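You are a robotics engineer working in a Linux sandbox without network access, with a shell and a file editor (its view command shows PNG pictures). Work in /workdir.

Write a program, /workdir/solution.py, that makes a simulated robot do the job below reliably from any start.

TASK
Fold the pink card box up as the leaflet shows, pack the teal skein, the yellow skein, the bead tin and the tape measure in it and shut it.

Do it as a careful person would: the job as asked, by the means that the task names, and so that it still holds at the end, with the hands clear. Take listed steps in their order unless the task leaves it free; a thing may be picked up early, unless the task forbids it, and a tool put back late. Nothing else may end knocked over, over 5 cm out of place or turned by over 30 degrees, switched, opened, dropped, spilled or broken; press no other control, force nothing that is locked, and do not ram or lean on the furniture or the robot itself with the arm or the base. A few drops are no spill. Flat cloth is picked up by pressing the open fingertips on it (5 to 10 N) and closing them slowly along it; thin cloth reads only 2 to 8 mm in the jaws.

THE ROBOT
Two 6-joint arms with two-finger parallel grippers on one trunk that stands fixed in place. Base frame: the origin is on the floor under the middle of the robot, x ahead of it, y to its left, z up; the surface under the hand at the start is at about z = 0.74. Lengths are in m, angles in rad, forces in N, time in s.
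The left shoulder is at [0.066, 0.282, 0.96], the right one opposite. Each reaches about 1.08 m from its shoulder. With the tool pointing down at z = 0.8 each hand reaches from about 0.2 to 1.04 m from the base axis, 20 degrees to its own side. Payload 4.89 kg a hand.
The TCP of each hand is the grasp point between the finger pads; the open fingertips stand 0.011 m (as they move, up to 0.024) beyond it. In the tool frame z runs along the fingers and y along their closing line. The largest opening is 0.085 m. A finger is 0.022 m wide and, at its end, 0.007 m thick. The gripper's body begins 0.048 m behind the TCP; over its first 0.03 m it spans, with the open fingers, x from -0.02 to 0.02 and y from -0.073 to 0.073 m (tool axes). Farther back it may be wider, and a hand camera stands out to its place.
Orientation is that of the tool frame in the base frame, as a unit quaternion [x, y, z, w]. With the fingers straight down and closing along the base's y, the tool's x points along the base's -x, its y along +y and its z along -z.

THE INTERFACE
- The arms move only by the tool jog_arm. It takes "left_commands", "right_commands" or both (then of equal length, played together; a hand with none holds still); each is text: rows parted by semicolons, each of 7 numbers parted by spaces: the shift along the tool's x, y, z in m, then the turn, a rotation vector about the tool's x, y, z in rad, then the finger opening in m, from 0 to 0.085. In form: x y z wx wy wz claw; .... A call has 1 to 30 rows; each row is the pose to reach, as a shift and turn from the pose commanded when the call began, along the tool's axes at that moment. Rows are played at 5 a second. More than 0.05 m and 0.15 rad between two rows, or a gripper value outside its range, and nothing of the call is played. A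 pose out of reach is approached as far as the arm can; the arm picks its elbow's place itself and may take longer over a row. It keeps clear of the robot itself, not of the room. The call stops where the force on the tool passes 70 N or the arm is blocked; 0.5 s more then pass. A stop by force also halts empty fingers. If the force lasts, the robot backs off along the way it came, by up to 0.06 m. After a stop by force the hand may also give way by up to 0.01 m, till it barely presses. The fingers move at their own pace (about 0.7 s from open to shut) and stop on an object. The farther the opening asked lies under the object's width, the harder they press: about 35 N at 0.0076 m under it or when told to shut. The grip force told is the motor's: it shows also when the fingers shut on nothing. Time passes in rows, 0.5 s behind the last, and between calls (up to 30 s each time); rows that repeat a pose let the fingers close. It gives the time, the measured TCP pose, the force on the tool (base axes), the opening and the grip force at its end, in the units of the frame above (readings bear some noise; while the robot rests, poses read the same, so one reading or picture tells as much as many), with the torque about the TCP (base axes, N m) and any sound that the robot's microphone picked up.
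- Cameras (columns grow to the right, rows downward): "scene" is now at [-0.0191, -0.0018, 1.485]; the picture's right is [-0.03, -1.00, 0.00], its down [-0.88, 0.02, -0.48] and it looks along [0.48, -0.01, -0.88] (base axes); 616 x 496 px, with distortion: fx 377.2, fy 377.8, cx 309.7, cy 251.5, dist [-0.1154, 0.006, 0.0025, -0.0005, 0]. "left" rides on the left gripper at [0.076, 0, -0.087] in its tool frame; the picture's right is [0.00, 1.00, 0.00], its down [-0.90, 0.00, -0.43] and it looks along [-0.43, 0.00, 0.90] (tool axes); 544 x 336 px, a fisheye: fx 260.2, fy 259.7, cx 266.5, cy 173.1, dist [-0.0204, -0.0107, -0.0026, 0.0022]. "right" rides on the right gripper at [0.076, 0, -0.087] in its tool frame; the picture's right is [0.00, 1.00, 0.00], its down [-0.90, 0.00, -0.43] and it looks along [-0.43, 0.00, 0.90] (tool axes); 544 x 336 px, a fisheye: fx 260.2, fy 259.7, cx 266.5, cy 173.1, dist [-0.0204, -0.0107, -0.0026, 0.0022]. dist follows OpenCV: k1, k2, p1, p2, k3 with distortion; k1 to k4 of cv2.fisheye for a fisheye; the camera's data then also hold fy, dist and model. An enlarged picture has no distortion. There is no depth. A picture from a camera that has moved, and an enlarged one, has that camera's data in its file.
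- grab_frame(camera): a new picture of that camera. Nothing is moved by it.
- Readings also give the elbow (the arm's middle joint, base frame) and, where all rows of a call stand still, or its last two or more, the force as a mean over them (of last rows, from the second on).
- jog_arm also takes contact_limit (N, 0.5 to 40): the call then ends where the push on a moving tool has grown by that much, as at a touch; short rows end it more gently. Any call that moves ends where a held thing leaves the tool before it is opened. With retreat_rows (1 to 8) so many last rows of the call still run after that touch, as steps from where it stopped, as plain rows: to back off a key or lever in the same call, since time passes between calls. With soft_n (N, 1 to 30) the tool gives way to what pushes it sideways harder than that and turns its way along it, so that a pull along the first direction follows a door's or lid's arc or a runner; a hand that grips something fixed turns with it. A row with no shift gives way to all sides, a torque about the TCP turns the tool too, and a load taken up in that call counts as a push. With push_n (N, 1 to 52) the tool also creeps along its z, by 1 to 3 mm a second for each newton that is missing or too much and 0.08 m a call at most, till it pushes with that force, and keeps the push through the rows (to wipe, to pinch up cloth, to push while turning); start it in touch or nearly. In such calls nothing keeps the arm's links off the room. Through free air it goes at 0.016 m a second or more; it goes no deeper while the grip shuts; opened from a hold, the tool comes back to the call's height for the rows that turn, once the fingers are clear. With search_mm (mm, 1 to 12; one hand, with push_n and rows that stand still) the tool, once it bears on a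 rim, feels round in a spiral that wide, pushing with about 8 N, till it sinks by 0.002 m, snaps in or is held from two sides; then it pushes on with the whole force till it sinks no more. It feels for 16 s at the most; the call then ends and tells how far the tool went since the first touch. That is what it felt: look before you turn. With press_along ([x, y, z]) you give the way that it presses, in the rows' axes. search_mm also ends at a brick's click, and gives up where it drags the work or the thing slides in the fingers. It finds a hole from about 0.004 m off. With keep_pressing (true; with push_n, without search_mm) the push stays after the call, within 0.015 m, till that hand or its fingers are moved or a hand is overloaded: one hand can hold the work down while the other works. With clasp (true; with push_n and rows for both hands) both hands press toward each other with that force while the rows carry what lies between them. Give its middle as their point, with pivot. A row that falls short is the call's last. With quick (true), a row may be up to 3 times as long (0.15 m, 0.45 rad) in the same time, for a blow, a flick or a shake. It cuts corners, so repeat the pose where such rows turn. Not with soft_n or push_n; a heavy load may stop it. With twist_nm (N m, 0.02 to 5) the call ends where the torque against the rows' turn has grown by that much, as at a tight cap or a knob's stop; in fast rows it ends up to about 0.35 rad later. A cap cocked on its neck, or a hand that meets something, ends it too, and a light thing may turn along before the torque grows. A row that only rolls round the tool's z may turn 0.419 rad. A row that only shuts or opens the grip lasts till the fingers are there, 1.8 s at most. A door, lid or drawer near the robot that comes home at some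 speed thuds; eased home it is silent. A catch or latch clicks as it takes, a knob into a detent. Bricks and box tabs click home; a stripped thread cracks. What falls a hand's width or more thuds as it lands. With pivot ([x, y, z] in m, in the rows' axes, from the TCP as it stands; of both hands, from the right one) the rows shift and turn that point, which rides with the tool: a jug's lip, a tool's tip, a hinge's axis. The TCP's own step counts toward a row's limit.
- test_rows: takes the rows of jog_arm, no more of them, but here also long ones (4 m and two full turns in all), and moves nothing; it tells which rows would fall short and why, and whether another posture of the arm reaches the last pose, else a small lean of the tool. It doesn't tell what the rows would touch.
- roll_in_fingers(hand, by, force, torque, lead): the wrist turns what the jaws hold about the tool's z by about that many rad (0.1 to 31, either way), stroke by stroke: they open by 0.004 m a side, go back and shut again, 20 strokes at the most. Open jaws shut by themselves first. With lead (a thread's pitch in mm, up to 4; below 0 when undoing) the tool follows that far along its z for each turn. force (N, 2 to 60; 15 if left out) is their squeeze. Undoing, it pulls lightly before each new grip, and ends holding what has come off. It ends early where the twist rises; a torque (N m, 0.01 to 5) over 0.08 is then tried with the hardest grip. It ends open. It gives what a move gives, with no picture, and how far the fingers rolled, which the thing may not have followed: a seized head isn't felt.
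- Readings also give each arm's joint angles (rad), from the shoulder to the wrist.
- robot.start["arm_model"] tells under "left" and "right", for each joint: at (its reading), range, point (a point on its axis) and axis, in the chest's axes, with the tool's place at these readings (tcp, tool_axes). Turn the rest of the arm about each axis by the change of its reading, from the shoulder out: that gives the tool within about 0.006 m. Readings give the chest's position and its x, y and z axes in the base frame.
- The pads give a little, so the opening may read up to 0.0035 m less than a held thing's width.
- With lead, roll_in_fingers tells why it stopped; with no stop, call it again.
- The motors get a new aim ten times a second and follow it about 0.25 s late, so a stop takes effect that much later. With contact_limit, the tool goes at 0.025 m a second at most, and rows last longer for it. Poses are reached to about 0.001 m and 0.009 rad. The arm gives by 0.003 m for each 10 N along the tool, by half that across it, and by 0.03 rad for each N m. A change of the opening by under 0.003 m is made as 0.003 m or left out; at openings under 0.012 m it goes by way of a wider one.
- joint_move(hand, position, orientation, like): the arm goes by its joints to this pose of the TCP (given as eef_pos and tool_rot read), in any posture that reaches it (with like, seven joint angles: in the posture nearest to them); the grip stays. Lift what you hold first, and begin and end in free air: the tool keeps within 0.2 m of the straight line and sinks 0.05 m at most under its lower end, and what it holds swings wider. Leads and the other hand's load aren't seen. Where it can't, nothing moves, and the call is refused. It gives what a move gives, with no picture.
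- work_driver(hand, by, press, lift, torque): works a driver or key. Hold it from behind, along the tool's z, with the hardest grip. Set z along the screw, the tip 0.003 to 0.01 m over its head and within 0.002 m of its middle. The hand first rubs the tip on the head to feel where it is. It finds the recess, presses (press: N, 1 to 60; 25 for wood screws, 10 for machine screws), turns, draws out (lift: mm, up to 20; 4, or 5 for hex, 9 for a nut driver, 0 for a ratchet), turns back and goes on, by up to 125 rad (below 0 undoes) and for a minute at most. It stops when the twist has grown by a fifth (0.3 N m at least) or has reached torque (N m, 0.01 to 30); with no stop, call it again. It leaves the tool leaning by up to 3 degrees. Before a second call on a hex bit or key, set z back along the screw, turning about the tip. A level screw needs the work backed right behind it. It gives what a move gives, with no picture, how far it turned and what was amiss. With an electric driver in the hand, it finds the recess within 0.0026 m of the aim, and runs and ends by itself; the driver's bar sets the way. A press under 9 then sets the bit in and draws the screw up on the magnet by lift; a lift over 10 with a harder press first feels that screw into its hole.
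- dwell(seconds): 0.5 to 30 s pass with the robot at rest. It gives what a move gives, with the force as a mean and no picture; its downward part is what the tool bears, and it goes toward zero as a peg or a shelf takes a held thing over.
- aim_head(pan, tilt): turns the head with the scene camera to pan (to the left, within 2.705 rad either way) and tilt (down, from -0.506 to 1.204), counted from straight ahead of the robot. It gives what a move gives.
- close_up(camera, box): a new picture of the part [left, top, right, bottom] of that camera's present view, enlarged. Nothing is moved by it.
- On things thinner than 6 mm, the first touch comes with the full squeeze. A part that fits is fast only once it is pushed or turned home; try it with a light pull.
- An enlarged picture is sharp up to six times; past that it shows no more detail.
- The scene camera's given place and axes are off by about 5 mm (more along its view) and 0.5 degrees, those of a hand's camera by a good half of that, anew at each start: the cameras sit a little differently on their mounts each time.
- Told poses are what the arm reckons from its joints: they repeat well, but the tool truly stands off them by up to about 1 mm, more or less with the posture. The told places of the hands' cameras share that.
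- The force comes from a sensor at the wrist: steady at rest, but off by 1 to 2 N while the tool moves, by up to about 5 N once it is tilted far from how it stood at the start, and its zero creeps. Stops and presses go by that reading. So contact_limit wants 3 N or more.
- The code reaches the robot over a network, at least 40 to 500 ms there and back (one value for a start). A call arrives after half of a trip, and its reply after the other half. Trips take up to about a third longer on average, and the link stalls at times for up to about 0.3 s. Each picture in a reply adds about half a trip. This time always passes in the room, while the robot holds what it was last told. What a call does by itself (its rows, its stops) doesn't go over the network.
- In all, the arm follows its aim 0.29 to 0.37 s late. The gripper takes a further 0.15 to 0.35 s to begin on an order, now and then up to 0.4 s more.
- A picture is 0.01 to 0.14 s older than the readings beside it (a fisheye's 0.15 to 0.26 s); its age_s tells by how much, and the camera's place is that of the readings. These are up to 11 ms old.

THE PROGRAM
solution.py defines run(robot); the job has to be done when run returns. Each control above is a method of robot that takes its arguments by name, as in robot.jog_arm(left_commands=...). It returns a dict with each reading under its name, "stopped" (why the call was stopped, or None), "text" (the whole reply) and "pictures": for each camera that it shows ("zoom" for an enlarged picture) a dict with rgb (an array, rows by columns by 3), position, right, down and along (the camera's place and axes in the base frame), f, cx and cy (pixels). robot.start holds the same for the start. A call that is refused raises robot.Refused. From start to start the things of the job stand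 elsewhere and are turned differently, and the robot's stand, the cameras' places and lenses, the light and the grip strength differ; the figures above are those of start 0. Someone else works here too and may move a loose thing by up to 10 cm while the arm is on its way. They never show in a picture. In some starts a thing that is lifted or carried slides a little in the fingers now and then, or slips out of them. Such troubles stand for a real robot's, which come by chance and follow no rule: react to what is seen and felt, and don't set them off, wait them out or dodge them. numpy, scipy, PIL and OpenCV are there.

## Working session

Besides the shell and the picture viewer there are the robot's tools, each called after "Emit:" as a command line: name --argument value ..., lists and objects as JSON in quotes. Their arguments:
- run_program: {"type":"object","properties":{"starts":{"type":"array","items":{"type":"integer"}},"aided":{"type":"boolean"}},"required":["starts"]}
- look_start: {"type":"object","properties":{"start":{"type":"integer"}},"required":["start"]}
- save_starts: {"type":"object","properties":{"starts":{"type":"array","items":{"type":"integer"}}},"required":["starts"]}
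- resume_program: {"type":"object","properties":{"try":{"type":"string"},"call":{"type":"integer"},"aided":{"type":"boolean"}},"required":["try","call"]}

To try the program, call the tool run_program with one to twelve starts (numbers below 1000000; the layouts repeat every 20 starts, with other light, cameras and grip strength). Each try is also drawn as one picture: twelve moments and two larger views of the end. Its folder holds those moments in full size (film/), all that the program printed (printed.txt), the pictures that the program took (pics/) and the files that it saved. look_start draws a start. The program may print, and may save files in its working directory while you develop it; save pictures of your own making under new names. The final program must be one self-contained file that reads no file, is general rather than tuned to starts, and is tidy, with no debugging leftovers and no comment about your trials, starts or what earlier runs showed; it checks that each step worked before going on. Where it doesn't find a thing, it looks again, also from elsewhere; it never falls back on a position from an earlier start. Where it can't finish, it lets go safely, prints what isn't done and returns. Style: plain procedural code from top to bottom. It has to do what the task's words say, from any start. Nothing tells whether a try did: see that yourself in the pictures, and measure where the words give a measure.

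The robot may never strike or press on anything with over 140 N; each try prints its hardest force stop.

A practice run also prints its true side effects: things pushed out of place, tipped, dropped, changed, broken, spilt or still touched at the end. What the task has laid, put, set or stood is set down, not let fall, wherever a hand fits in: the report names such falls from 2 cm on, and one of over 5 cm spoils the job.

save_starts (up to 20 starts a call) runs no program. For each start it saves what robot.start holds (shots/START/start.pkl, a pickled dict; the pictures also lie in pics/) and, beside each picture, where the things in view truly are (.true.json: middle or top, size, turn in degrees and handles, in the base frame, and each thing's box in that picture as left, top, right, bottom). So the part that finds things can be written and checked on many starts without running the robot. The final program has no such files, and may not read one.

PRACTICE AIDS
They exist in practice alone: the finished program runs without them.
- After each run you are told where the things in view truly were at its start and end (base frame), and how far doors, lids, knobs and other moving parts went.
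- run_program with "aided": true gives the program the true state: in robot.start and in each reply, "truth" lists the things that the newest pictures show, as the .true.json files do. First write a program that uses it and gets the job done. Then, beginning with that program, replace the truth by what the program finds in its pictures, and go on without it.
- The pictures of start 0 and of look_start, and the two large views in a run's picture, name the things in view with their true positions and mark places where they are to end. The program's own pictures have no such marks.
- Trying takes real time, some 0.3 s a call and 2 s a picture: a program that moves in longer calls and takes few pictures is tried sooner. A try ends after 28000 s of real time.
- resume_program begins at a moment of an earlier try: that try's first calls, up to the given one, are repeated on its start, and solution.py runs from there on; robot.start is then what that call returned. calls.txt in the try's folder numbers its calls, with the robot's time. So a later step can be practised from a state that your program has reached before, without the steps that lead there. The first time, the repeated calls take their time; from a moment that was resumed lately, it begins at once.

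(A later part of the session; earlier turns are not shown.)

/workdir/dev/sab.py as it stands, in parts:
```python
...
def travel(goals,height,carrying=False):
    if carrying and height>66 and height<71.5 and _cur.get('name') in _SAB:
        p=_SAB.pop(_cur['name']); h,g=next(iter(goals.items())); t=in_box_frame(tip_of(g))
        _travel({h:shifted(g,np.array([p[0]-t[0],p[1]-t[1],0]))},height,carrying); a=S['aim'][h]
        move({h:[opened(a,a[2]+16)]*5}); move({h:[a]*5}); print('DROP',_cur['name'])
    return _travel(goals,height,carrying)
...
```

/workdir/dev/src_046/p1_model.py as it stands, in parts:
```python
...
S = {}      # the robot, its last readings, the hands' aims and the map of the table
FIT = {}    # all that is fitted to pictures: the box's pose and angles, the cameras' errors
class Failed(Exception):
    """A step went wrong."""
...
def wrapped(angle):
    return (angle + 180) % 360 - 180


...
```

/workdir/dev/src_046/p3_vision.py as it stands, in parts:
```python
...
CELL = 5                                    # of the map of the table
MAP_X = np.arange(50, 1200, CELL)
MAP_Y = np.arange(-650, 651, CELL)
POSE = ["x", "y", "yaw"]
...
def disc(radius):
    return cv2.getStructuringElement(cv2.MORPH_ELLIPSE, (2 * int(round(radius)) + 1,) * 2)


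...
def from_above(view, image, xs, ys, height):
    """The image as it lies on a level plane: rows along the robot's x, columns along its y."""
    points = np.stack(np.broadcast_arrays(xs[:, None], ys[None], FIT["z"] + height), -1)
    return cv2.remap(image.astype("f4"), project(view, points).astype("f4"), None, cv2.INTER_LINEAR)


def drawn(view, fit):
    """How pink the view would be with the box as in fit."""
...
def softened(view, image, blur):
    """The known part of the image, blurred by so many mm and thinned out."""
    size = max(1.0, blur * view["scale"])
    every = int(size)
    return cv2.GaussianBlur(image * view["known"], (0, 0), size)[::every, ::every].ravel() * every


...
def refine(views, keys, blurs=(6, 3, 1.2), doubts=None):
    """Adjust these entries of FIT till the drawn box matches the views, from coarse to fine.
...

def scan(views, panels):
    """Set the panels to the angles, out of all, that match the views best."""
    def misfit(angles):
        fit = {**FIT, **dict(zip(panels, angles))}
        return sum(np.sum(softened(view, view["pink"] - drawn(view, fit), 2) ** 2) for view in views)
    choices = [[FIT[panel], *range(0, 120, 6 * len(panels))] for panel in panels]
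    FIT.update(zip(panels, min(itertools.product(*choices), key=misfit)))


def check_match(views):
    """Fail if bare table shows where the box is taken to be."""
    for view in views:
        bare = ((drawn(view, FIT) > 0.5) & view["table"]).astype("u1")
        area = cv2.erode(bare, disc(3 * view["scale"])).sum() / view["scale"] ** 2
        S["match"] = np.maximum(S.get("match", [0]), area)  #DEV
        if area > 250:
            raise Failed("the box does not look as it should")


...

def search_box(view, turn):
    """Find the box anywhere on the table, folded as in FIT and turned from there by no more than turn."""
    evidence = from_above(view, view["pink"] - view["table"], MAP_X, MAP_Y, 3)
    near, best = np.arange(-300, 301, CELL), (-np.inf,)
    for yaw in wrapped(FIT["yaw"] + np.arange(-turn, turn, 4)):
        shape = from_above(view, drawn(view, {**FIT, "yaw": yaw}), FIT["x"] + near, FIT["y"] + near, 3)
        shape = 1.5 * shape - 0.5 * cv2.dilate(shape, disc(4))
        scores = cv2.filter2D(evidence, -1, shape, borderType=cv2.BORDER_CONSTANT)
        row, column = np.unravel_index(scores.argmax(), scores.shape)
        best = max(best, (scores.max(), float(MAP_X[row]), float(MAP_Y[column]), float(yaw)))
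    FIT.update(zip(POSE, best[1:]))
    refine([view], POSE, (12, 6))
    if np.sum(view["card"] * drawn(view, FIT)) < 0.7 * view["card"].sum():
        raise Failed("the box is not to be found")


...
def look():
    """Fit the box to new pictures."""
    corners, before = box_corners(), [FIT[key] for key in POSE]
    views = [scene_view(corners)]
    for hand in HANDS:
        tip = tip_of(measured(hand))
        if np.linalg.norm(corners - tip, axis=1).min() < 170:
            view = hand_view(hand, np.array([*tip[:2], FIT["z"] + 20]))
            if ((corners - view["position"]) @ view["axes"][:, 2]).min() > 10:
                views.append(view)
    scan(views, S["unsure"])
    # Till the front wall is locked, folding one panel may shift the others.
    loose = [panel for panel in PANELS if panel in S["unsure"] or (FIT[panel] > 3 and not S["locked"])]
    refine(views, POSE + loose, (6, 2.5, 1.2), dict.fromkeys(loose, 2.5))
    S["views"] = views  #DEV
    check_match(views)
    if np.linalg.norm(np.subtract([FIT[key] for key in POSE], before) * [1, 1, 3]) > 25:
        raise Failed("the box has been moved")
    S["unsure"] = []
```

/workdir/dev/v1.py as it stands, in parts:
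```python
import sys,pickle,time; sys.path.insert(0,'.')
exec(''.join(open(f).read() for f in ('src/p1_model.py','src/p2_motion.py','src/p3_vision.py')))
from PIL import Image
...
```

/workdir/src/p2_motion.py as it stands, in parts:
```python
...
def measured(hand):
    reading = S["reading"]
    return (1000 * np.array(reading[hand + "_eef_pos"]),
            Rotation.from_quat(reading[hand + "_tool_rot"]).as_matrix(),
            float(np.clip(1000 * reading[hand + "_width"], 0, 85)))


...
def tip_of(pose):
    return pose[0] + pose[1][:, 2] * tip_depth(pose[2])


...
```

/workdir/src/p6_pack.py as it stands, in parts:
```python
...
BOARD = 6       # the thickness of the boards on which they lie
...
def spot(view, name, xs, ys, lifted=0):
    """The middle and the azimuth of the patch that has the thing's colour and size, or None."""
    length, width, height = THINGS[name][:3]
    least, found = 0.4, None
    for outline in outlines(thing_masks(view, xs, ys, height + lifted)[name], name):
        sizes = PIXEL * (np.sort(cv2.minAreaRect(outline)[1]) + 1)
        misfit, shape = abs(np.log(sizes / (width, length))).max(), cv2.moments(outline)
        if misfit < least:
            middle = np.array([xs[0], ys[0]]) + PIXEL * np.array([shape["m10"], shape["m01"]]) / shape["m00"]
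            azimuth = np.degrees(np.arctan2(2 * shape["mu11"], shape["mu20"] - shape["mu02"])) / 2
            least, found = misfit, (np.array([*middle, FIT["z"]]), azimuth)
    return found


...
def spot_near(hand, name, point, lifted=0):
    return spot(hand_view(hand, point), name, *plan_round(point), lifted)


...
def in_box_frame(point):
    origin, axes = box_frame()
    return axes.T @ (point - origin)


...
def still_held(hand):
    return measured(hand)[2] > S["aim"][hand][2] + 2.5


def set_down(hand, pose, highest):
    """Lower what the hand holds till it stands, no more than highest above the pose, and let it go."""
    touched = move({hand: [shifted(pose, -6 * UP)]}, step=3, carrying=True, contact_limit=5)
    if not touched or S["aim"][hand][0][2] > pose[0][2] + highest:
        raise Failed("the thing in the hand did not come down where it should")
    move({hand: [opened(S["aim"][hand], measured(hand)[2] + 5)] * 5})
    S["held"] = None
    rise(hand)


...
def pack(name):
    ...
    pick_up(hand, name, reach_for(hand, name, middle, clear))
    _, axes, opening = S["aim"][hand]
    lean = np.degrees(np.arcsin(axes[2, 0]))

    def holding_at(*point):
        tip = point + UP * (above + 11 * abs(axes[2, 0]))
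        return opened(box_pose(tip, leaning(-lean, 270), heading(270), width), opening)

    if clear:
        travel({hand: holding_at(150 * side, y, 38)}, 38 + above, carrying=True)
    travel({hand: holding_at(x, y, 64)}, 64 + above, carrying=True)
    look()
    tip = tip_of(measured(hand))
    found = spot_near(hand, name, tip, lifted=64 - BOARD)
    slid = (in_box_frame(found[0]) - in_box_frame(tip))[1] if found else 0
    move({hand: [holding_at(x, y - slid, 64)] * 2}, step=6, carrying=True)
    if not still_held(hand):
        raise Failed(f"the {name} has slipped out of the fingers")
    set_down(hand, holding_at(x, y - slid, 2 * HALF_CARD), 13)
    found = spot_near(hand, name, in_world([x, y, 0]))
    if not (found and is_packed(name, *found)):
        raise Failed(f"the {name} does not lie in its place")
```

View /workdir/runs/048_start58/film.png

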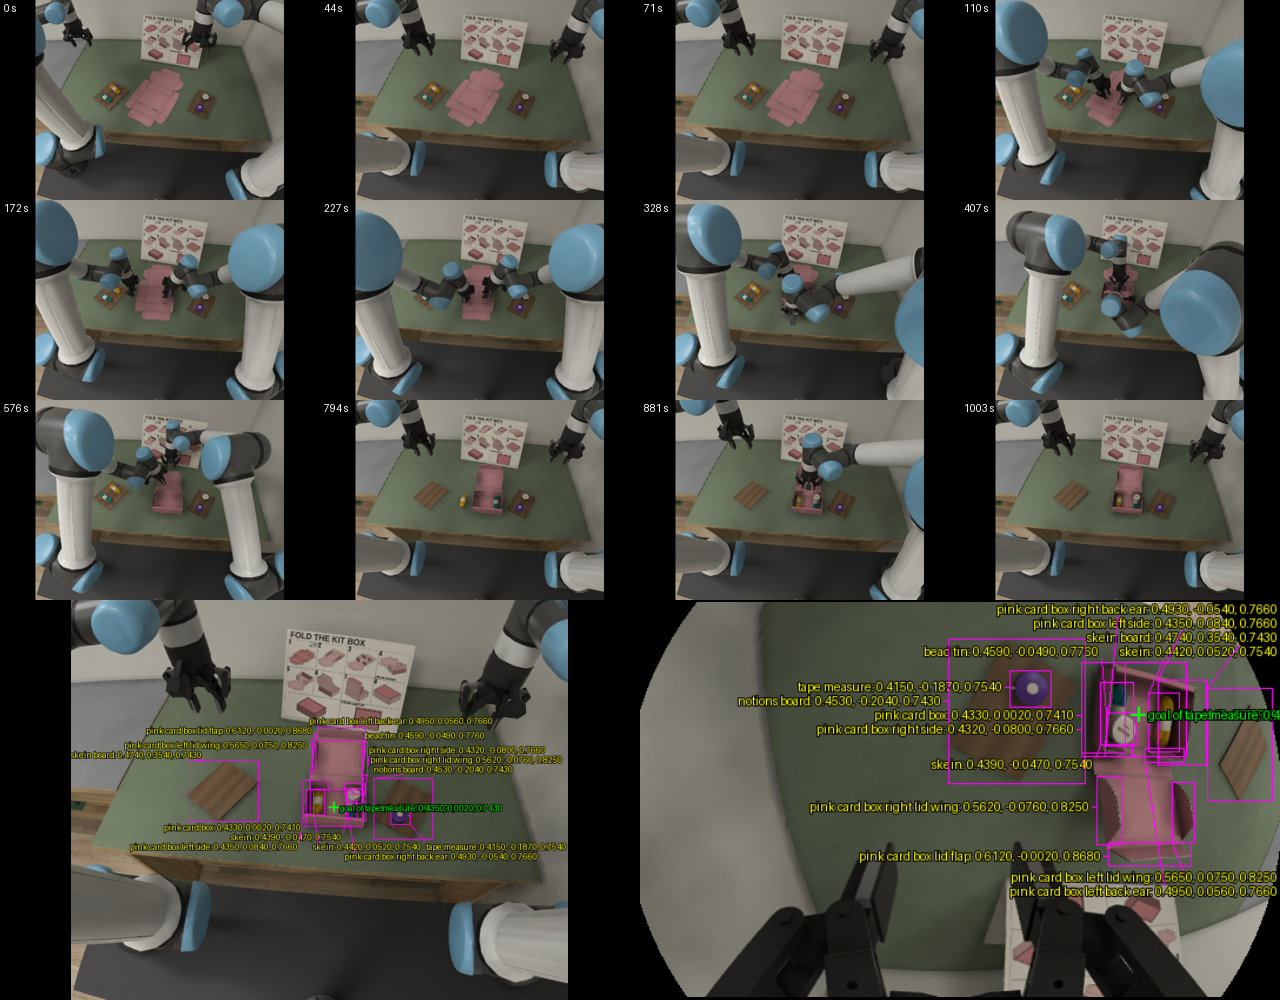

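```bash
cd /workdir; dev/mk from=046_start58:15 sab
```

```text
resume runs/046_start58 call 315
```

Emit:
resume_program --try "046_start58" --call 315 --aided true

```text
start 58: the program ran to its end; ended at 994 s after 82 calls; force stops 0; side effects: kit measure was dropped, not set down; tape measure was let fall 6 cm into its place; picture: runs/049_start58/film.png
truly, at the start (base frame, m): pink card box middle [0.459, 0.089, 0.741], turned -114.0 degrees; skein middle [0.441, 0.375, 0.757], turned -117.0 degrees; pink card box inside top [0.46, 0.088, 0.743], turned -114.0 degrees; skein middle [0.508, 0.333, 0.757], turned -126.0 degrees; bead tin middle [0.49, -0.224, 0.756], turned -110.0 degrees; tape measure middle [0.415, -0.187, 0.754], turned -88.0 degrees; pink card box right lid wing middle [0.574, -0.067, 0.741], turned to 0.0 degrees (shut 90.0, open 0.0); pink card box right back ear middle [0.493, -0.042, 0.741], turned to 0.0 degrees (shut 90.0, open 0.0); skein board middle [0.474, 0.354, 0.743], turned -122.0 degrees; notions board middle [0.453, -0.204, 0.743], turned -118.0 degrees; pink card box lid middle [0.61, 0.021, 0.741], turned to -0.0 degrees (shut 90.0, open 0.0); pink card box lid flap middle [0.68, -0.01, 0.741], turned to 0.0 degrees (shut 90.0, open 0.0); pink card box back wall middle [0.537, 0.054, 0.741], turned to -0.0 degrees (shut 90.0, open 0.0); pink card box right side middle [0.415, -0.008, 0.741], turned to -0.0 degrees (shut 90.0, open 0.0); pink card box left lid wing middle [0.651, 0.106, 0.741], turned to 0.0 degrees (shut 90.0, open 0.0); pink card box right front ear middle [0.336, 0.028, 0.741], turned to -0.0 degrees (shut 90.0, open 0.0)
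truly, at the end (base frame, m): pink card box middle [0.369, 0.004, 0.741], turned -95.0 degrees; skein middle [0.375, -0.053, 0.754], turned -179.0 degrees; pink card box inside top [0.371, 0.004, 0.743], turned -95.0 degrees; skein middle [0.383, 0.055, 0.754], turned 178.0 degrees; bead tin middle [0.404, 0.0, 0.753], turned -119.0 degrees; tape measure middle [0.341, -0.006, 0.751], turned -137.0 degrees; pink card box right lid wing middle [0.458, -0.08, 0.839], turned to 93.6 degrees (shut 90.0, open 0.0); pink card box left lid wing middle [0.471, 0.071, 0.839], turned to 94.8 degrees (shut 90.0, open 0.0); pink card box lid flap middle [0.486, -0.006, 0.9], turned to 55.4 degrees (shut 90.0, open 0.0); skein board middle [0.474, 0.354, 0.743], turned -122.0 degrees; notions board middle [0.453, -0.204, 0.743], turned -118.0 degrees; pink card box lid middle [0.48, -0.006, 0.831], turned to 23.8 degrees (shut 90.0, open 0.0); pink card box left side middle [0.376, 0.085, 0.766], turned to 89.0 degrees (shut 90.0, open 0.0); pink card box right side middle [0.363, -0.078, 0.766], turned to 89.0 degrees (shut 90.0, open 0.0); pink card box right back ear middle [0.425, -0.056, 0.766], turned to 85.9 degrees (shut 90.0, open 0.0); pink card box left back ear middle [0.434, 0.053, 0.766], turned to 85.9 degrees (shut 90.0, open 0.0)
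truly, parts that move: pink card box right lid wing turns from 90 (shut) to 0 (open) degrees: 0 at the start, 0 to 94.6 on the way, 93.6 at the end; pink card box right back ear turns from 90 (shut) to 0 (open) degrees: 0 at the start, 0 to 90 on the way, 85.9 at the end; pink card box lid turns from 90 (shut) to 0 (open) degrees: -0 at the start, -0.1 to 48 on the way, 23.8 at the end; pink card box lid flap turns from 90 (shut) to 0 (open) degrees: 0 at the start, 0 to 55.4 on the way, 55.4 at the end; pink card box back wall turns from 90 (shut) to 0 (open) degrees: -0 at the start, -0 to 90.5 on the way, 48 at the end; pink card box right side turns from 90 (shut) to 0 (open) degrees: -0 at the start, -0 to 89 on the way, 89 at the end; pink card box left lid wing turns from 90 (shut) to 0 (open) degrees: 0 at the start, 0 to 94.8 on the way, 94.8 at the end; pink card box right front ear turns from 90 (shut) to 0 (open) degrees: -0 at the start, -0 to 89.8 on the way, 89.7 at the end
[15]315 DROP tape measure
While packing the tape measure: the tape measure has slipped out of the fingers
[16]342 While shutting the lid: sabotage
While shutting the lid: the box does not look as it should
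While shutting the lid: the box does not look as it should
While shutting the lid: the box does not look as it should
While shutting the lid: the box does not look as it should
Not done: shutting the lid
```

```bash
cd /workdir; dev/tr 049_start58 315 430 190 | cut -c1-200; ls runs/049_start58; cat dev/v12.py
```

```text
316 park -|- g491  
317 spot scene tape measure ('(415 -185)', '(189 -13)', -23)
318 over_thing -|r(188 -13 90) F(-1 1 -0) w85 g438  
319 spot right tape measure ('(417 -185)', '(189 -12)', -8)
320 reach_for -|r(189 -12 37) F(-1 1 -0) w63 g448  
321 spot right tape measure ('(416 -182)', '(186 -12)', 46)
322 pick_up -|r(189 -11 6) F(-1 1 0) w63 g455 row 13 (right hand): the force on the tool changed by as mu 
323 pick_up -|r(189 -11 11) F(-1 0 -0) w47 g452  
324 pack -|r(189 -11 43) F(-1 1 -1) w47 g443  
325 pack -|r(150 -19 42) F(-1 1 -0) w47 g407  
326 pack -|r(150 -20 70) F(-1 1 -1) w47 g401  
327 pack -|r(11 -24 69) F(-0 1 -1) w47 g272  
328 pack -|r(11 -24 70) F(-0 1 -0) w54 g270  
329 pack -|r(11 -24 68) F(-0 1 -0) w38 g270  
330 pack -|r(-0 -19 67) F(-1 0 -0) w38 g258  
332 look(0) (433 3 -91) err(0 -0 -0) rw 95/94
333 spot right tape measure None
334 pack -|r(-0 -19 67) F(-1 0 -0) w38 g257  
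335 let_go l(-287 27 357) F(0 0 -0) w62|r(-0 -19 103) F(-1 1 -1) w51 g257  
336 park l(-287 27 357) F(0 0 -0) w62|r(-0 -19 174) F(-1 0 -1) w51 g246  
337 park -|- g489  
338 park -|- g490  
340 look(0) (434 4 -91) err(1 0 -0) rw 95/94
341 park -|- g490  
342 spot scene tape measure ('(415 -5)', '(10 -19)', 88)
343 park -|- g491  
344 approach l(-35 -48 173) F(1 0 -2) w0|r(7 208 173) F(-0 -0 0) w0 g286  
345 approach l(-35 -48 173) F(1 0 -2) w0|r(7 208 173) F(-0 -0 -0) w0 g286  
348 look(0) (434 3 -91) err(1 -0 -0) rw 95/94
349 approach l(-34 -50 63) F(1 0 -2) w0|r(8 208 93) F(-0 -0 0) w0 g290  
350 hold_down l(-34 -50 59) F(-1 -0 12) w0|r(8 208 94) F(-0 -0 0) w0 g290  
351 hold_down l(-34 -50 59) F(-1 -0 13) w0|r(8 208 94) F(-0 0 -0) w0 g290  
352 tuck_in_flap l(-35 -50 59) F(-1 -0 13) w0|r(8 13 97) F(-0 2 0) w0 g110  
353 tuck_in_flap l(-12 -65 130) F(-1 0 0) w0|r(8 13 96) F(-0 1 0) w0 g96  
354 let_go l(-12 -73 164) F(-1 0 0) w12|r(8 25 129) F(0 0 -0) w12 g116  
355 park l(-12 -73 189) F(-1 -0 0) w12|r(9 25 190) F(0 0 -0) w12 g110  
356 park -|- g491  
357 park -|- g491  
358 park -|- g490  
360 look(0) (416 -0 -94) err(47 -4 0) rw 95/94
361 park -|- g489  
362 approach l(-33 -51 195) F(-0 -0 0) w0|r(8 114 193) F(1 0 -0) w0 g197  
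365 look(1535) (413 -0 -94) err(44 -4 0) rw 95/94
366 let_go l(-43 -71 220) F(-0 -0 -0) w12|r(8 128 226) F(0 0 -0) w12 g232  
367 park -|- g491  
368 park -|- g490  
370 look(0) (415 -0 -95) err(46 -4 0) rw 95/94
371 park -|- g489  
372 approach l(-34 -50 194) F(-0 -0 -0) w0|r(8 114 193) F(0 0 -0) w0 g196  
375 look(1545) (413 -0 -94) err(44 -4 0) rw 95/94
376 let_go l(-43 -71 219) F(-0 -0 0) w12|r(8 128 226) F(0 -0 -1) w12 g232  
377 park -|- g489  
378 park -|- g491  
380 look(0) (415 -0 -95) err(46 -4 -0) rw 95/94
381 park -|- g489  
382 approach l(-35 -52 195) F(0 -0 -0) w0|r(8 115 194) F(0 0 -0) w0 g198  
385 look(1497) (413 -0 -94) err(44 -4 0) rw 95/94
386 let_go l(-44 -72 219) F(0 -0 -0) w12|r(7 128 227) F(0 -0 -0) w12 g233  
387 park -|- g489  
388 park -|- g489  
390 look(0) (415 -0 -95) err(46 -4 -0) rw 95/94
391 park -|- g491  
392 approach l(-35 -50 193) F(-0 -0 -0) w0|r(7 115 194) F(0 -0 -0) w0 g197  
395 look(1486) (413 -0 -94) err(44 -4 0) rw 95/94
396 let_go l(-44 -71 217) F(-0 -0 -0) w12|r(8 128 227) F(0 0 -0) w12 g232  
397 park -|- g490  
calls.txt
film
film.png
look332.pkl
look340.pkl
look348.pkl
look360.pkl
look365.pkl
look370.pkl
look375.pkl
look380.pkl
look385.pkl
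look390.pkl
look395.pkl
pics
printed.txt
solution.py
spot317.pkl
spot319.pkl
spot321.pkl
spot333.pkl
spot342.pkl
state15.pkl
state16.pkl
trace.txt
exec(open('dev/v2.py').read().rsplit('if __name__',1)[0])
ims=[]
for a in sys.argv[1:]:
    r,n=a.split(':'); d=glob.glob(f'runs/{r}*')[0]; fs=sorted(glob.glob(d+'/look*.pkl')); f=fs[-1] if n=='' else f'{d}/look{int(n):03d}.pkl'
    fit,V,T=pickle.load(open(f,'rb')); FIT.update(fit)
    for v in V:
        sort_colours(v,v['position']+UP*v['f']/v['scale']); box=drawn(v,FIT)>0.5
        bare=cv2.erode((box&v['table']).astype('u1'),disc(3*v['scale']))
        if v['camera']!='scene' and bare.sum()/v['scale']**2<60: continue
        im=v['rgb'].copy(); im[bare>0]=(0,0,255); im[cv2.Canny(box.astype('u1')*255,50,100)>0]=(255,255,0)
        cv2.putText(im,f"{a} {bare.sum()/v['scale']**2:.0f}",(5,25),0,0.8,(255,255,255),2); ims.append(im)
sheet(ims,4,380)
```

View /workdir/runs/049_start58/film.png

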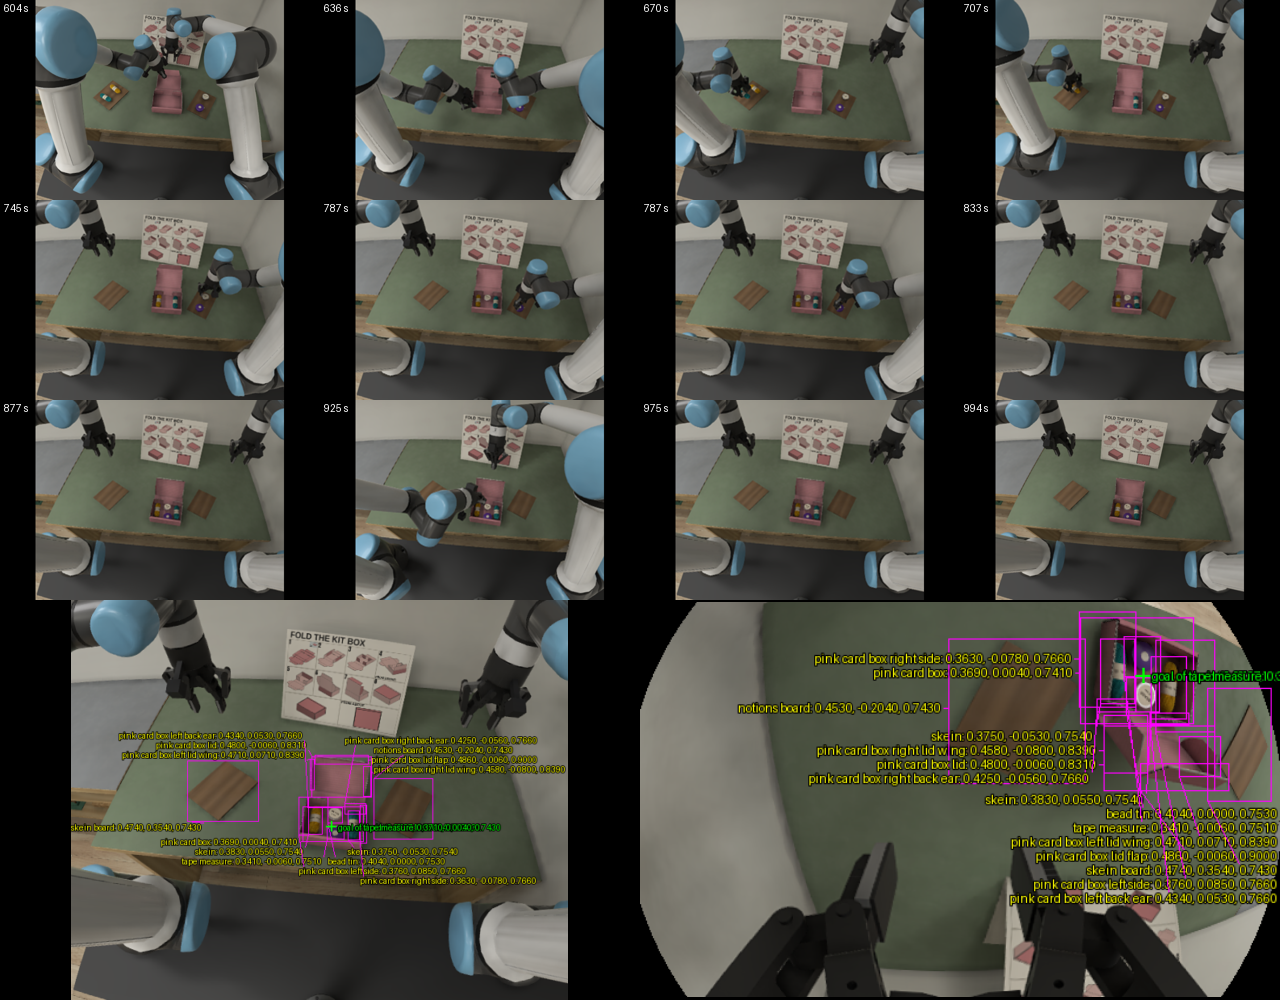

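```bash
cd /workdir; python3 dev/v12.py 049_start58:360 049_start58:365 049_start58:348; grep -n "look" runs/049_start58/trace.txt | sed -n 3,8p | cut -c1-260; cat dev/v2.py | head -30
```

```text
29:348 look(0.0) (434.9 3.5 -91.3) err(1.9 -0.5 -0.3) front 90/90 top 90/82 inner 90/97 back 38/38 lid 6/5 flap 56/55 ls 90/89 lfe 90 lbe 80/84 lw 94/95 rs 90/89 rfe 90/90 rbe 82/84 rw 95/94
40:360 look(0.0) (416.2 -0.6 -94.9) err(47.2 -4.6 0.1) front 90/89 top 90/82 inner 90/97 back 50/48 lid 48/24 flap 56/55 ls 90/89 lfe 90 lbe 80/86 lw 94/95 rs 90/89 rfe 90/90 rbe 82/86 rw 95/94
44:365 look(1535.1) (413.4 -0.5 -94.8) err(44.4 -4.5 0.2) front 90/89 top 90/82 inner 90/97 back 50/48 lid 48/24 flap 56/55 ls 90/89 lfe 90/90 lbe 80/86 lw 94/95 rs 90/89 rfe 90/90 rbe 82/86 rw 95/94
48:370 look(0.0) (415.1 -0.3 -95.0) err(46.1 -4.3 0.0) front 90/89 top 90/82 inner 90/97 back 50/48 lid 48/24 flap 56/55 ls 90/89 lfe 90/90 lbe 80/86 lw 94/95 rs 90/89 rfe 90/90 rbe 82/86 rw 95/94
51:375 look(1545.3) (413.1 -0.5 -94.8) err(44.1 -4.5 0.2) front 90/89 top 90/82 inner 90/97 back 50/48 lid 48/24 flap 56/55 ls 90/89 lfe 90/90 lbe 80/86 lw 94/95 rs 90/89 rfe 90/90 rbe 82/86 rw 95/94
55:380 look(0.0) (415.1 -0.2 -95.0) err(46.1 -4.2 -0.0) front 90/89 top 90/82 inner 90/97 back 50/48 lid 48/24 flap 56/55 ls 90/89 lfe 90/90 lbe 80/86 lw 94/95 rs 90/89 rfe 90/90 rbe 82/86 rw 95/94
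import sys,pickle,time,json,glob; sys.path.insert(0,'.')
exec(''.join(open(f).read() for f in sorted(glob.glob('src/p*.py'))))
exec(open('dev/v1.py').read().split("from PIL import Image")[1].split("if __name__")[0]); from PIL import Image
def start_view(s):
    p=pickle.load(open(f'shots/{s}/start.pkl','rb'))['pictures']['scene']
    K=np.array([[p['f'],0,p['cx']],[0,p['fy'],p['cy']],[0,0,1]]); K2=K.copy(); K2[0,0]=K2[1,1]=330
    q=dict(p,rgb=cv2.undistort(p['rgb'],K,np.array(p['dist']),None,K2),f=330)
    return mkview(dict(pic=q,cam='scene'),np.array([550,0,740.]))
def draw(im,polys,pose,col):
    for o in polys:
        P=np.array(o,float)@turned(UP,pose[2])[:2,:2].T+pose[:2]
        cv2.polylines(im,[np.round(np.c_[(650-P[:,1])/2.5,(1200-P[:,0])/2.5]).astype('i4')],True,col)
if __name__=='__main__':
  ims=[]
  for s in (map(int,sys.argv[1:]) if sys.argv[1:] else range(20)):
    reset(); v=start_view(s); search_box(v,180); chart_table(v); t=time.time()
    im=from_above(v,v['rgb'],np.arange(1200,50,-2.5),np.arange(650,-650,-2.5),0).astype('u1')
    blk=cv2.resize((S['room']<0)[::-1,::-1].astype('u1'),im.shape[1::-1])>0; im[blk]=im[blk]//2+[0,0,90]
    room=[float(ndimage.map_coordinates(S['room'],((np.array([in_world(np.array([k*170,y,0]))[:2] for y in(-33,0,33)])-[50,-650])/5).T,order=1).min()) for k in(-1,1)]
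    out=f"{s} e{S['edge']} ends{S['ends']} pose {np.round([FIT[k] for k in POSE])} sides {np.round(room)}"
    FIT['left side' if room[0]>room[1] else 'right side']=76
    for place,col,fold in (('tray',(255,255,0),{}),('lid',(0,255,255),{'left side':90,'right side':90,'front':90,'top':90,'inner':90,**{h+e:85 for h in HANDS for e in(' front ear',' back ear')}}),('shut',(255,0,0),{'flap':56,'left wing':92,'right wing':92})):
        FIT.update(fold); S['debug']=None; path=plan_slide(place)
        if path:
            for p in path[::5]: draw(im,[PANELS['base'][3]],p,(255,255,255))
            FIT.update(zip(POSE,path[-1]))
        draw(im,PLACES[place]['table'],np.array([FIT[k] for k in POSE]),col)
        out+=f" | {place} n{len(path)} {np.round(path[-1]) if path else ''} {np.round(S['debug']) if S['debug'] else ''}"
    print(out.replace('. ',' ').replace('.]',']'),round(time.time()-t,1)); cv2.putText(im,str(s),(5,25),0,0.9,(255,0,0),2); ims.append(im)
  sheet(ims,5,390)
```

View /workdir/dev/m0.png

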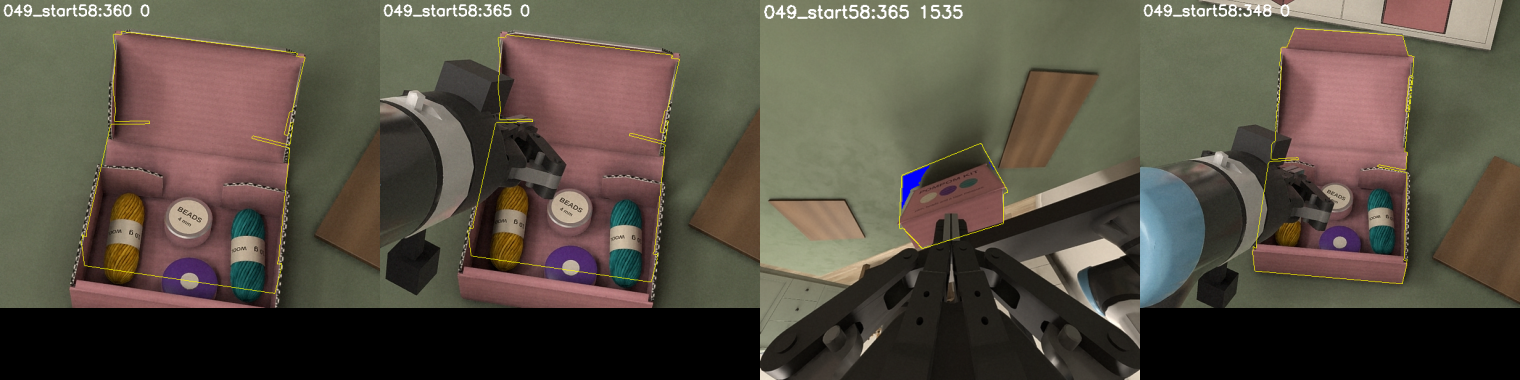

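```bash
cd /workdir; python3 - <<'E'
import re
p='src/p3_vision.py'; s=open(p).read()
a=s.index('def scan(views, panels):'); b=s.index('def check_match')
s=s[:a]+'''def guesses():
    """Sets of angles to try for the panels that have not been seen since they were folded."""
    choices = [[FIT[panel], *range(0, 120, 6 * len(S["unsure"]))] for panel in S["unsure"]]
    return [dict(zip(S["unsure"], angles)) for angles in itertools.product(*choices)]


def misfit(views, fit):
    return sum(np.sum(softened(view, view["pink"] - drawn(view, fit), 2) ** 2) for view in views)


'''+s[b:]
a=s.index('def search_box'); b=s.index('    refine([view], POSE, (12, 6))')
s=s[:a]+'''def search_box(view, turn):
    """Find the box anywhere on the table, turned from how it was last seen by no more than turn."""
    evidence, near = from_above(view, view["pink"] - view["table"], MAP_X, MAP_Y, 3), np.arange(-300, 301, CELL)

    def best_place(guess):
        shape = from_above(view, drawn(view, {**FIT, **guess}), FIT["x"] + near, FIT["y"] + near, 3)
        shape = 1.5 * shape - 0.5 * cv2.dilate(shape, disc(4))
        scores = cv2.filter2D(evidence, -1, shape, borderType=cv2.BORDER_CONSTANT)
        row, column = np.unravel_index(scores.argmax(), scores.shape)
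        return scores.max(), {**guess, "x": float(MAP_X[row]), "y": float(MAP_Y[column])}

    for choices in ([{"yaw": wrapped(FIT["yaw"] + change)} for change in range(-turn, turn, 4)], guesses()):
        FIT.update(max(map(best_place, choices), key=lambda found: found[0])[1])
'''+s[b:]
s=s.replace('''    scan(views, S["unsure"])
''','''    FIT.update(min(guesses(), key=lambda guess: misfit(views, {**FIT, **guess})))
''')
open(p,'w').write(s)

p='src/p6_pack.py'; s=open(p).read()
a=s.index('    if clear:\n        travel({hand: holding_at(150'); b=s.index('    if not still_held(hand):\n        raise Failed(f"the {name} has')
s=s[:a]+'''    halt = (150 * side, y, 38) if clear else (x, y, 64)
    travel({hand: holding_at(*halt)}, halt[2] + above, carrying=True)
    look()
    slid = slide_in_fingers(hand, name, halt[2])
    travel({hand: holding_at(x, y - slid, 64)}, 64 + above, carrying=True)
'''+s[b:]
s=s.replace('''def set_down(hand, pose, highest):''','''def slide_in_fingers(hand, name, height):
    """How far toward the lid the thing, carried at this height, is seen from between the fingertips."""
    tip = tip_of(measured(hand))
    found = spot_near(hand, name, tip, lifted=height - BOARD)
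    offset = in_box_frame(found[0])[:2] - in_box_frame(tip)[:2] if found else np.zeros(2)
    return offset[1] if np.linalg.norm(offset) < 20 else 0


def set_down(hand, pose, highest):''')
s=s.replace('''        misfit, shape = abs(np.log(sizes / (width, length))).max(), cv2.moments(outline)
        if misfit < least:''','''        error, shape = abs(np.log(sizes / (width, length))).max(), cv2.moments(outline)
        if error < least:''').replace('least, found = misfit, (','least, found = error, (')
open(p,'w').write(s)
E
grep -n "scan(\|def reset" -r dev/*.py | head; sed -n '/def reset/,/^def /p' dev/v1.py | head
cat > dev/sab2.py <<'E'
# sabotage: first closing leaves the flap outside the front wall
_on_flap=on_flap; _cur={}
def on_flap(side,swing,flap,gap=0):
    if not _cur.get('lid'):
        if swing==163: _cur['lid']=1
        if swing>142: return _on_flap(side,swing,62,25)
    return _on_flap(side,swing,flap,gap)
E
dev/mk from=046_start58:14 sab2
```

```text
dev/v1.py:16:def reset():
dev/v14.py:21:        FIT.update(ex); t=time.time(); scan(V,list(ex)); sc=[FIT[p] for p in ex]; t=time.time()-t
def reset():
    FIT.update(dict.fromkeys(PANELS,0.0),x=550.,y=0.,z=740.,yaw=0.); FIT.update(dict.fromkeys(CAMERA_ERRORS,0.0))
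if __name__=='__main__':
    D=pickle.load(open(sys.argv[1]+'/data.pkl','rb')); reset()
    t=time.time(); full=mkview(D[0],np.array([550,0,740.])); search_box(full); print([FIT[k] for k in POSE],time.time()-t)
    V=[mkview(d,in_world(np.array([0,48,0.]))) for d in D[1:]]
    refine(V[:1],POSE); print([FIT[k] for k in POSE],time.time()-t)
    db={(c,i):([5,0.5] if c=='scene' else [3,0.3])[i>2] for c in('scene',*HANDS) for i in range(6)}
    u=refine(V,POSE+list(db),(10,5,2.5,1.2),db); print([FIT[k] for k in POSE],time.time()-t)
    for c in('scene',*HANDS): print(c,np.round([FIT[c,i] for i in range(6)],2),np.round([u[c,i] for i in range(6)],2))
resume runs/046_start58 call 297
```

Emit:
resume_program --try "046_start58" --call 297 --aided true

```text
start 58: the program ran to its end; ended at 1020 s after 111 calls; force stops 0; side effects: none; picture: runs/050_start58/film.png
truly, at the start (base frame, m): pink card box middle [0.459, 0.089, 0.741], turned -114.0 degrees; skein middle [0.441, 0.375, 0.757], turned -117.0 degrees; pink card box inside top [0.46, 0.088, 0.743], turned -114.0 degrees; skein middle [0.508, 0.333, 0.757], turned -126.0 degrees; bead tin middle [0.49, -0.224, 0.756], turned -110.0 degrees; tape measure middle [0.415, -0.187, 0.754], turned -88.0 degrees; pink card box right lid wing middle [0.574, -0.067, 0.741], turned to 0.0 degrees (shut 90.0, open 0.0); pink card box right back ear middle [0.493, -0.042, 0.741], turned to 0.0 degrees (shut 90.0, open 0.0); skein board middle [0.474, 0.354, 0.743], turned -122.0 degrees; notions board middle [0.453, -0.204, 0.743], turned -118.0 degrees; pink card box lid middle [0.61, 0.021, 0.741], turned to -0.0 degrees (shut 90.0, open 0.0); pink card box lid flap middle [0.68, -0.01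, 0.741], turned to 0.0 degrees (shut 90.0, open 0.0); pink card box back wall middle [0.537, 0.054, 0.741], turned to -0.0 degrees (shut 90.0, open 0.0); pink card box right side middle [0.415, -0.008, 0.741], turned to -0.0 degrees (shut 90.0, open 0.0); pink card box left lid wing middle [0.651, 0.106, 0.741], turned to 0.0 degrees (shut 90.0, open 0.0); pink card box right front ear middle [0.336, 0.028, 0.741], turned to -0.0 degrees (shut 90.0, open 0.0)
truly, at the end (base frame, m): pink card box middle [0.404, 0.007, 0.741], turned -93.0 degrees; skein middle [0.411, -0.046, 0.754], turned 178.0 degrees; pink card box inside top [0.406, 0.006, 0.743], turned -93.0 degrees; skein middle [0.418, 0.059, 0.754], turned 175.0 degrees; bead tin middle [0.439, 0.005, 0.753], turned -118.0 degrees; tape measure middle [0.383, 0.006, 0.751], turned -141.0 degrees; pink card box left lid wing middle [0.472, 0.079, 0.835], turned to 94.8 degrees (shut 90.0, open 0.0); pink card box right lid wing middle [0.465, -0.072, 0.835], turned to 93.6 degrees (shut 90.0, open 0.0); pink card box lid flap middle [0.46, 0.004, 0.901], turned to 48.9 degrees (shut 90.0, open 0.0); skein board middle [0.474, 0.354, 0.743], turned -122.0 degrees; notions board middle [0.453, -0.204, 0.743], turned -118.0 degrees; pink card box lid middle [0.486, 0.003, 0.835], turned to 48.0 degrees (shut 90.0, open 0.0); pink card box left side middle [0.408, 0.088, 0.766], turned to 89.0 degrees (shut 90.0, open 0.0); pink card box right side middle [0.4, -0.075, 0.766], turned to 88.9 degrees (shut 90.0, open 0.0); pink card box left back ear middle [0.467, 0.059, 0.766], turned to 86.3 degrees (shut 90.0, open 0.0); pink card box right back ear middle [0.461, -0.051, 0.766], turned to 86.3 degrees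 (shut 90.0, open 0.0)
truly, parts that move: pink card box right lid wing turns from 90 (shut) to 0 (open) degrees: 0 at the start, 0 to 94.6 on the way, 93.6 at the end; pink card box right back ear turns from 90 (shut) to 0 (open) degrees: 0 at the start, 0 to 90.1 on the way, 86.3 at the end; pink card box lid turns from 90 (shut) to 0 (open) degrees: -0 at the start, -0.1 to 82.8 on the way, 48 at the end; pink card box lid flap turns from 90 (shut) to 0 (open) degrees: 0 at the start, 0 to 73.6 on the way, 48.9 at the end; pink card box back wall turns from 90 (shut) to 0 (open) degrees: -0 at the start, -0 to 90.6 on the way, 51.5 at the end; pink card box right side turns from 90 (shut) to 0 (open) degrees: -0 at the start, -0 to 89 on the way, 88.9 at the end; pink card box left lid wing turns from 90 (shut) to 0 (open) degrees: 0 at the start, 0 to 94.8 on the way, 94.8 at the end; pink card box right front ear turns from 90 (shut) to 0 (open) degrees: -0 at the start, -0 to 89.6 on the way, 89.6 at the end
[14]297 [15]316 [16]335 While shutting the lid: the box does not look as it should
While shutting the lid: the box does not look as it should
While shutting the lid: the box does not look as it should
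While shutting the lid: the box does not look as it should
While shutting the lid: the box does not look as it should
Not done: shutting the lid
```

```bash
cd /workdir; dev/tr 050_start58 297 385 190 | cut -c1-150; grep "look" runs/050_start58/trace.txt | sed -n '4,9p' | cut -c1-170; python3 dev/v12.py $(ls runs/050_start58/look*.pkl | sed -n '4,6p' | sed 's/.*look0*\([0-9]*\).pkl/050_start58:\1/')
```

```text
298 park -|- g490  
299 spot scene bead tin ('(488 -223)', '(222 60)', -89)
300 over_thing -|r(221 60 90) F(-1 1 0) w85 g474  
301 spot right bead tin ('(488 -223)', '(222 60)', 79)
302 reach_for -|r(222 59 38) F(-1 1 0) w58 g483  
303 spot right bead tin ('(489 -223)', '(223 60)', 85)
304 pick_up -|r(222 59 5) F(-2 1 0) w58 g491 row 13 (right hand): the force on the tool changed by as mu 
305 pick_up -|r(222 59 12) F(-1 1 -0) w42 g488  
306 pack -|r(222 59 44) F(-2 1 -1) w42 g481  
307 pack -|r(150 32 44) F(-1 0 -0) w42 g409  
309 look(0) (434 4 -91) err(1 0 -0) rw 95/94
310 spot right bead tin None
311 pack -|r(154 32 70) F(-1 1 -1) w42 g404  
312 pack -|r(0 32 69) F(-1 0 -0) w42 g253  
313 set_down -|r(-0 32 9) F(-1 0 0) w42 g279 row 23 (right hand): the force on the tool changed by as mu 
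314 set_down -|r(-0 32 10) F(-1 0 -0) w47 g279  
315 rise -|r(-1 31 174) F(-2 0 -1) w47 g244  
316 spot right bead tin ('(465 3)', '(-0 31)', 90)
317 park -|- g489  
318 spot scene tape measure ('(415 -185)', '(189 -13)', -23)
319 over_thing -|r(189 -13 90) F(-1 1 -0) w85 g437  
320 spot right tape measure ('(416 -184)', '(189 -11)', -5)
321 reach_for -|r(189 -12 38) F(-1 1 -0) w63 g447  
322 spot right tape measure ('(416 -182)', '(187 -12)', 53)
323 pick_up -|r(189 -12 6) F(-1 1 0) w63 g456 row 13 (right hand): the force on the tool changed by as mu 
324 pick_up -|r(189 -12 10) F(-1 1 -0) w47 g454  
325 pack -|r(189 -12 43) F(-2 1 -1) w47 g445  
326 pack -|r(149 -18 42) F(-1 1 -0) w47 g408  
328 look(0) (434 4 -91) err(1 0 -0) rw 95/94
329 spot right tape measure ('(412 -145)', '(149 -18)', -11)
330 pack -|r(149 -19 70) F(-1 0 -1) w47 g402  
331 pack -|r(0 -20 68) F(-1 0 -0) w47 g257  
332 set_down -|r(-0 -20 7) F(-1 1 -0) w47 g282 row 23 (right hand): the force on the tool changed by as mu 
333 set_down -|r(-0 -20 8) F(-1 1 -0) w52 g282  
334 rise -|r(0 -20 173) F(-1 1 -0) w52 g249  
335 spot right tape measure ('(414 4)', '(0 -19)', 74)
336 park -|- g492  
337 approach l(-35 -50 173) F(0 0 -2) w0|r(7 206 174) F(-0 -0 -0) w0 g286  
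338 approach l(-35 -50 173) F(0 0 -2) w0|r(7 206 174) F(-0 -0 -0) w0 g286  
341 look(0) (434 3 -91) err(1 -0 -0) rw 95/94
342 approach l(-35 -50 63) F(1 0 -2) w0|r(8 208 93) F(-0 0 -0) w0 g290  
343 hold_down l(-34 -50 59) F(-1 -0 15) w0|r(8 208 93) F(0 -0 0) w0 g291  
344 hold_down l(-34 -50 59) F(2 -0 10) w0|r(8 208 93) F(0 -0 0) w0 g291  
345 tuck_in_flap l(-34 -50 59) F(1 0 10) w0|r(9 13 96) F(-1 0 2) w0 g110  
346 tuck_in_flap l(-11 -65 131) F(-1 0 0) w0|r(9 13 96) F(-1 0 2) w0 g97  
347 tuck_in_flap l(-11 -61 107) F(-1 -0 2) w0|r(9 13 96) F(-0 -0 0) w0 g90  
348 tuck_in_flap l(-11 -61 107) F(-1 -0 2) w0|r(9 58 69) F(0 -0 0) w0 g139  
349 tuck_in_flap l(-11 -61 107) F(-1 -0 1) w0|r(9 58 55) F(-0 0 2) w0 g144  
350 tuck_in_flap l(-11 -93 79) F(-0 0 0) w0|r(9 57 54) F(-1 4 11) w0 g137  
351 tuck_in_flap l(-92 -173 118) F(-0 0 0) w0|r(9 57 54) F(-0 3 10) w0 g234  
352 shut_lid l(-91 -173 118) F(-0 0 0) w0|r(9 55 52) F(1 1 18) w0 g213  
353 wait l(-91 -173 118) F(-0 0 0) w0|r(9 55 52) F(0 1 18) w0 g213  
354 shut_lid l(-91 -173 118) F(-0 0 0) w0|r(8 54 63) F(-1 1 -0) w0 g214  
355 shut_lid l(-91 -173 118) F(-0 0 0) w0|r(8 54 161) F(-1 0 -0) w0 g213  
356 wait l(-91 -173 118) F(-0 0 1) w0|r(8 54 161) F(-1 0 -0) w0 g213  
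359 look(432) (410 5 -92) err(6 -1 0) rw 95/94
360 let_go l(-86 -162 152) F(-0 0 0) w12|r(9 74 195) F(-1 0 -0) w12 g220  
361 park l(-86 -163 212) F(-0 0 0) w12|r(8 75 213) F(-1 0 -1) w12 g218  
362 park -|- g490  
363 park -|- g489  
364 park -|- g490  
366 look(0) (404 6 -93) err(0 -0 -0) rw 95/94
367 park -|- g490  
368 approach l(-34 -50 170) F(-0 -0 0) w0|r(7 130 170) F(0 -0 0) w0 g210  
369 approach l(-34 -50 170) F(-0 -0 0) w0|r(7 130 170) F(0 -0 0) w0 g210  
372 look(707) (404 5 -93) err(0 -1 -0) rw 95/94
373 let_go l(-43 -73 195) F(0 -0 -0) w12|r(5 141 202) F(0 -0 -0) w12 g246  
374 park -|- g489  
375 park -|- g489  
376 park -|- g490  
378 look(0) (404 6 -93) err(0 -0 -0) rw 95/94
379 park -|- g490  
380 approach l(-35 -49 170) F(0 -0 0) w0|r(8 132 171) F(0 -0 0) w0 g212  
383 look(719) (404 5 -93) err(0 -1 -0) rw 95/94
384 let_go l(-44 -72 194) F(0 -0 0) w12|r(6 143 204) F(-0 -0 -0) w12 g248  
385 park -|- g490  
359 look(432.4) (410.7 5.9 -92.8) err(6.7 -1.1 0.2) front 90/90 top 90/82 inner 90/97 back 88/52 lid -3/48 flap 56/49 ls 90/89 lfe 90/90 lbe 80/86 lw 94/95 rs 90/89 rfe 9
366 look(0.0) (404.6 6.7 -93.0) err(0.6 -0.3 -0.0) front 90/90 top 90/82 inner 90/97 back 15/52 lid 82/48 flap 56/49 ls 90/89 lfe 90/90 lbe 80/86 lw 94/95 rs 90/89 rfe 90
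372 look(707.3) (404.7 5.5 -93.3) err(0.7 -1.5 -0.3) front 90/90 top 90/82 inner 90/97 back 15/52 lid 82/48 flap 56/49 ls 90/89 lfe 90/90 lbe 80/86 lw 94/95 rs 90/89 rfe 
378 look(0.0) (404.5 6.7 -93.1) err(0.5 -0.3 -0.1) front 90/90 top 90/82 inner 90/97 back 15/52 lid 82/48 flap 56/49 ls 90/89 lfe 90/90 lbe 80/86 lw 94/95 rs 90/89 rfe 90
383 look(719.6) (404.7 5.4 -93.3) err(0.7 -1.6 -0.3) front 90/90 top 90/82 inner 90/97 back 15/52 lid 82/48 flap 56/49 ls 90/89 lfe 90/90 lbe 80/86 lw 94/95 rs 90/89 rfe 
388 look(0.0) (404.5 6.6 -93.1) err(0.5 -0.4 -0.1) front 90/90 top 90/82 inner 90/97 back 15/52 lid 82/48 flap 56/49 ls 90/89 lfe 90/90 lbe 80/86 lw 94/95 rs 90/89 rfe 90
```

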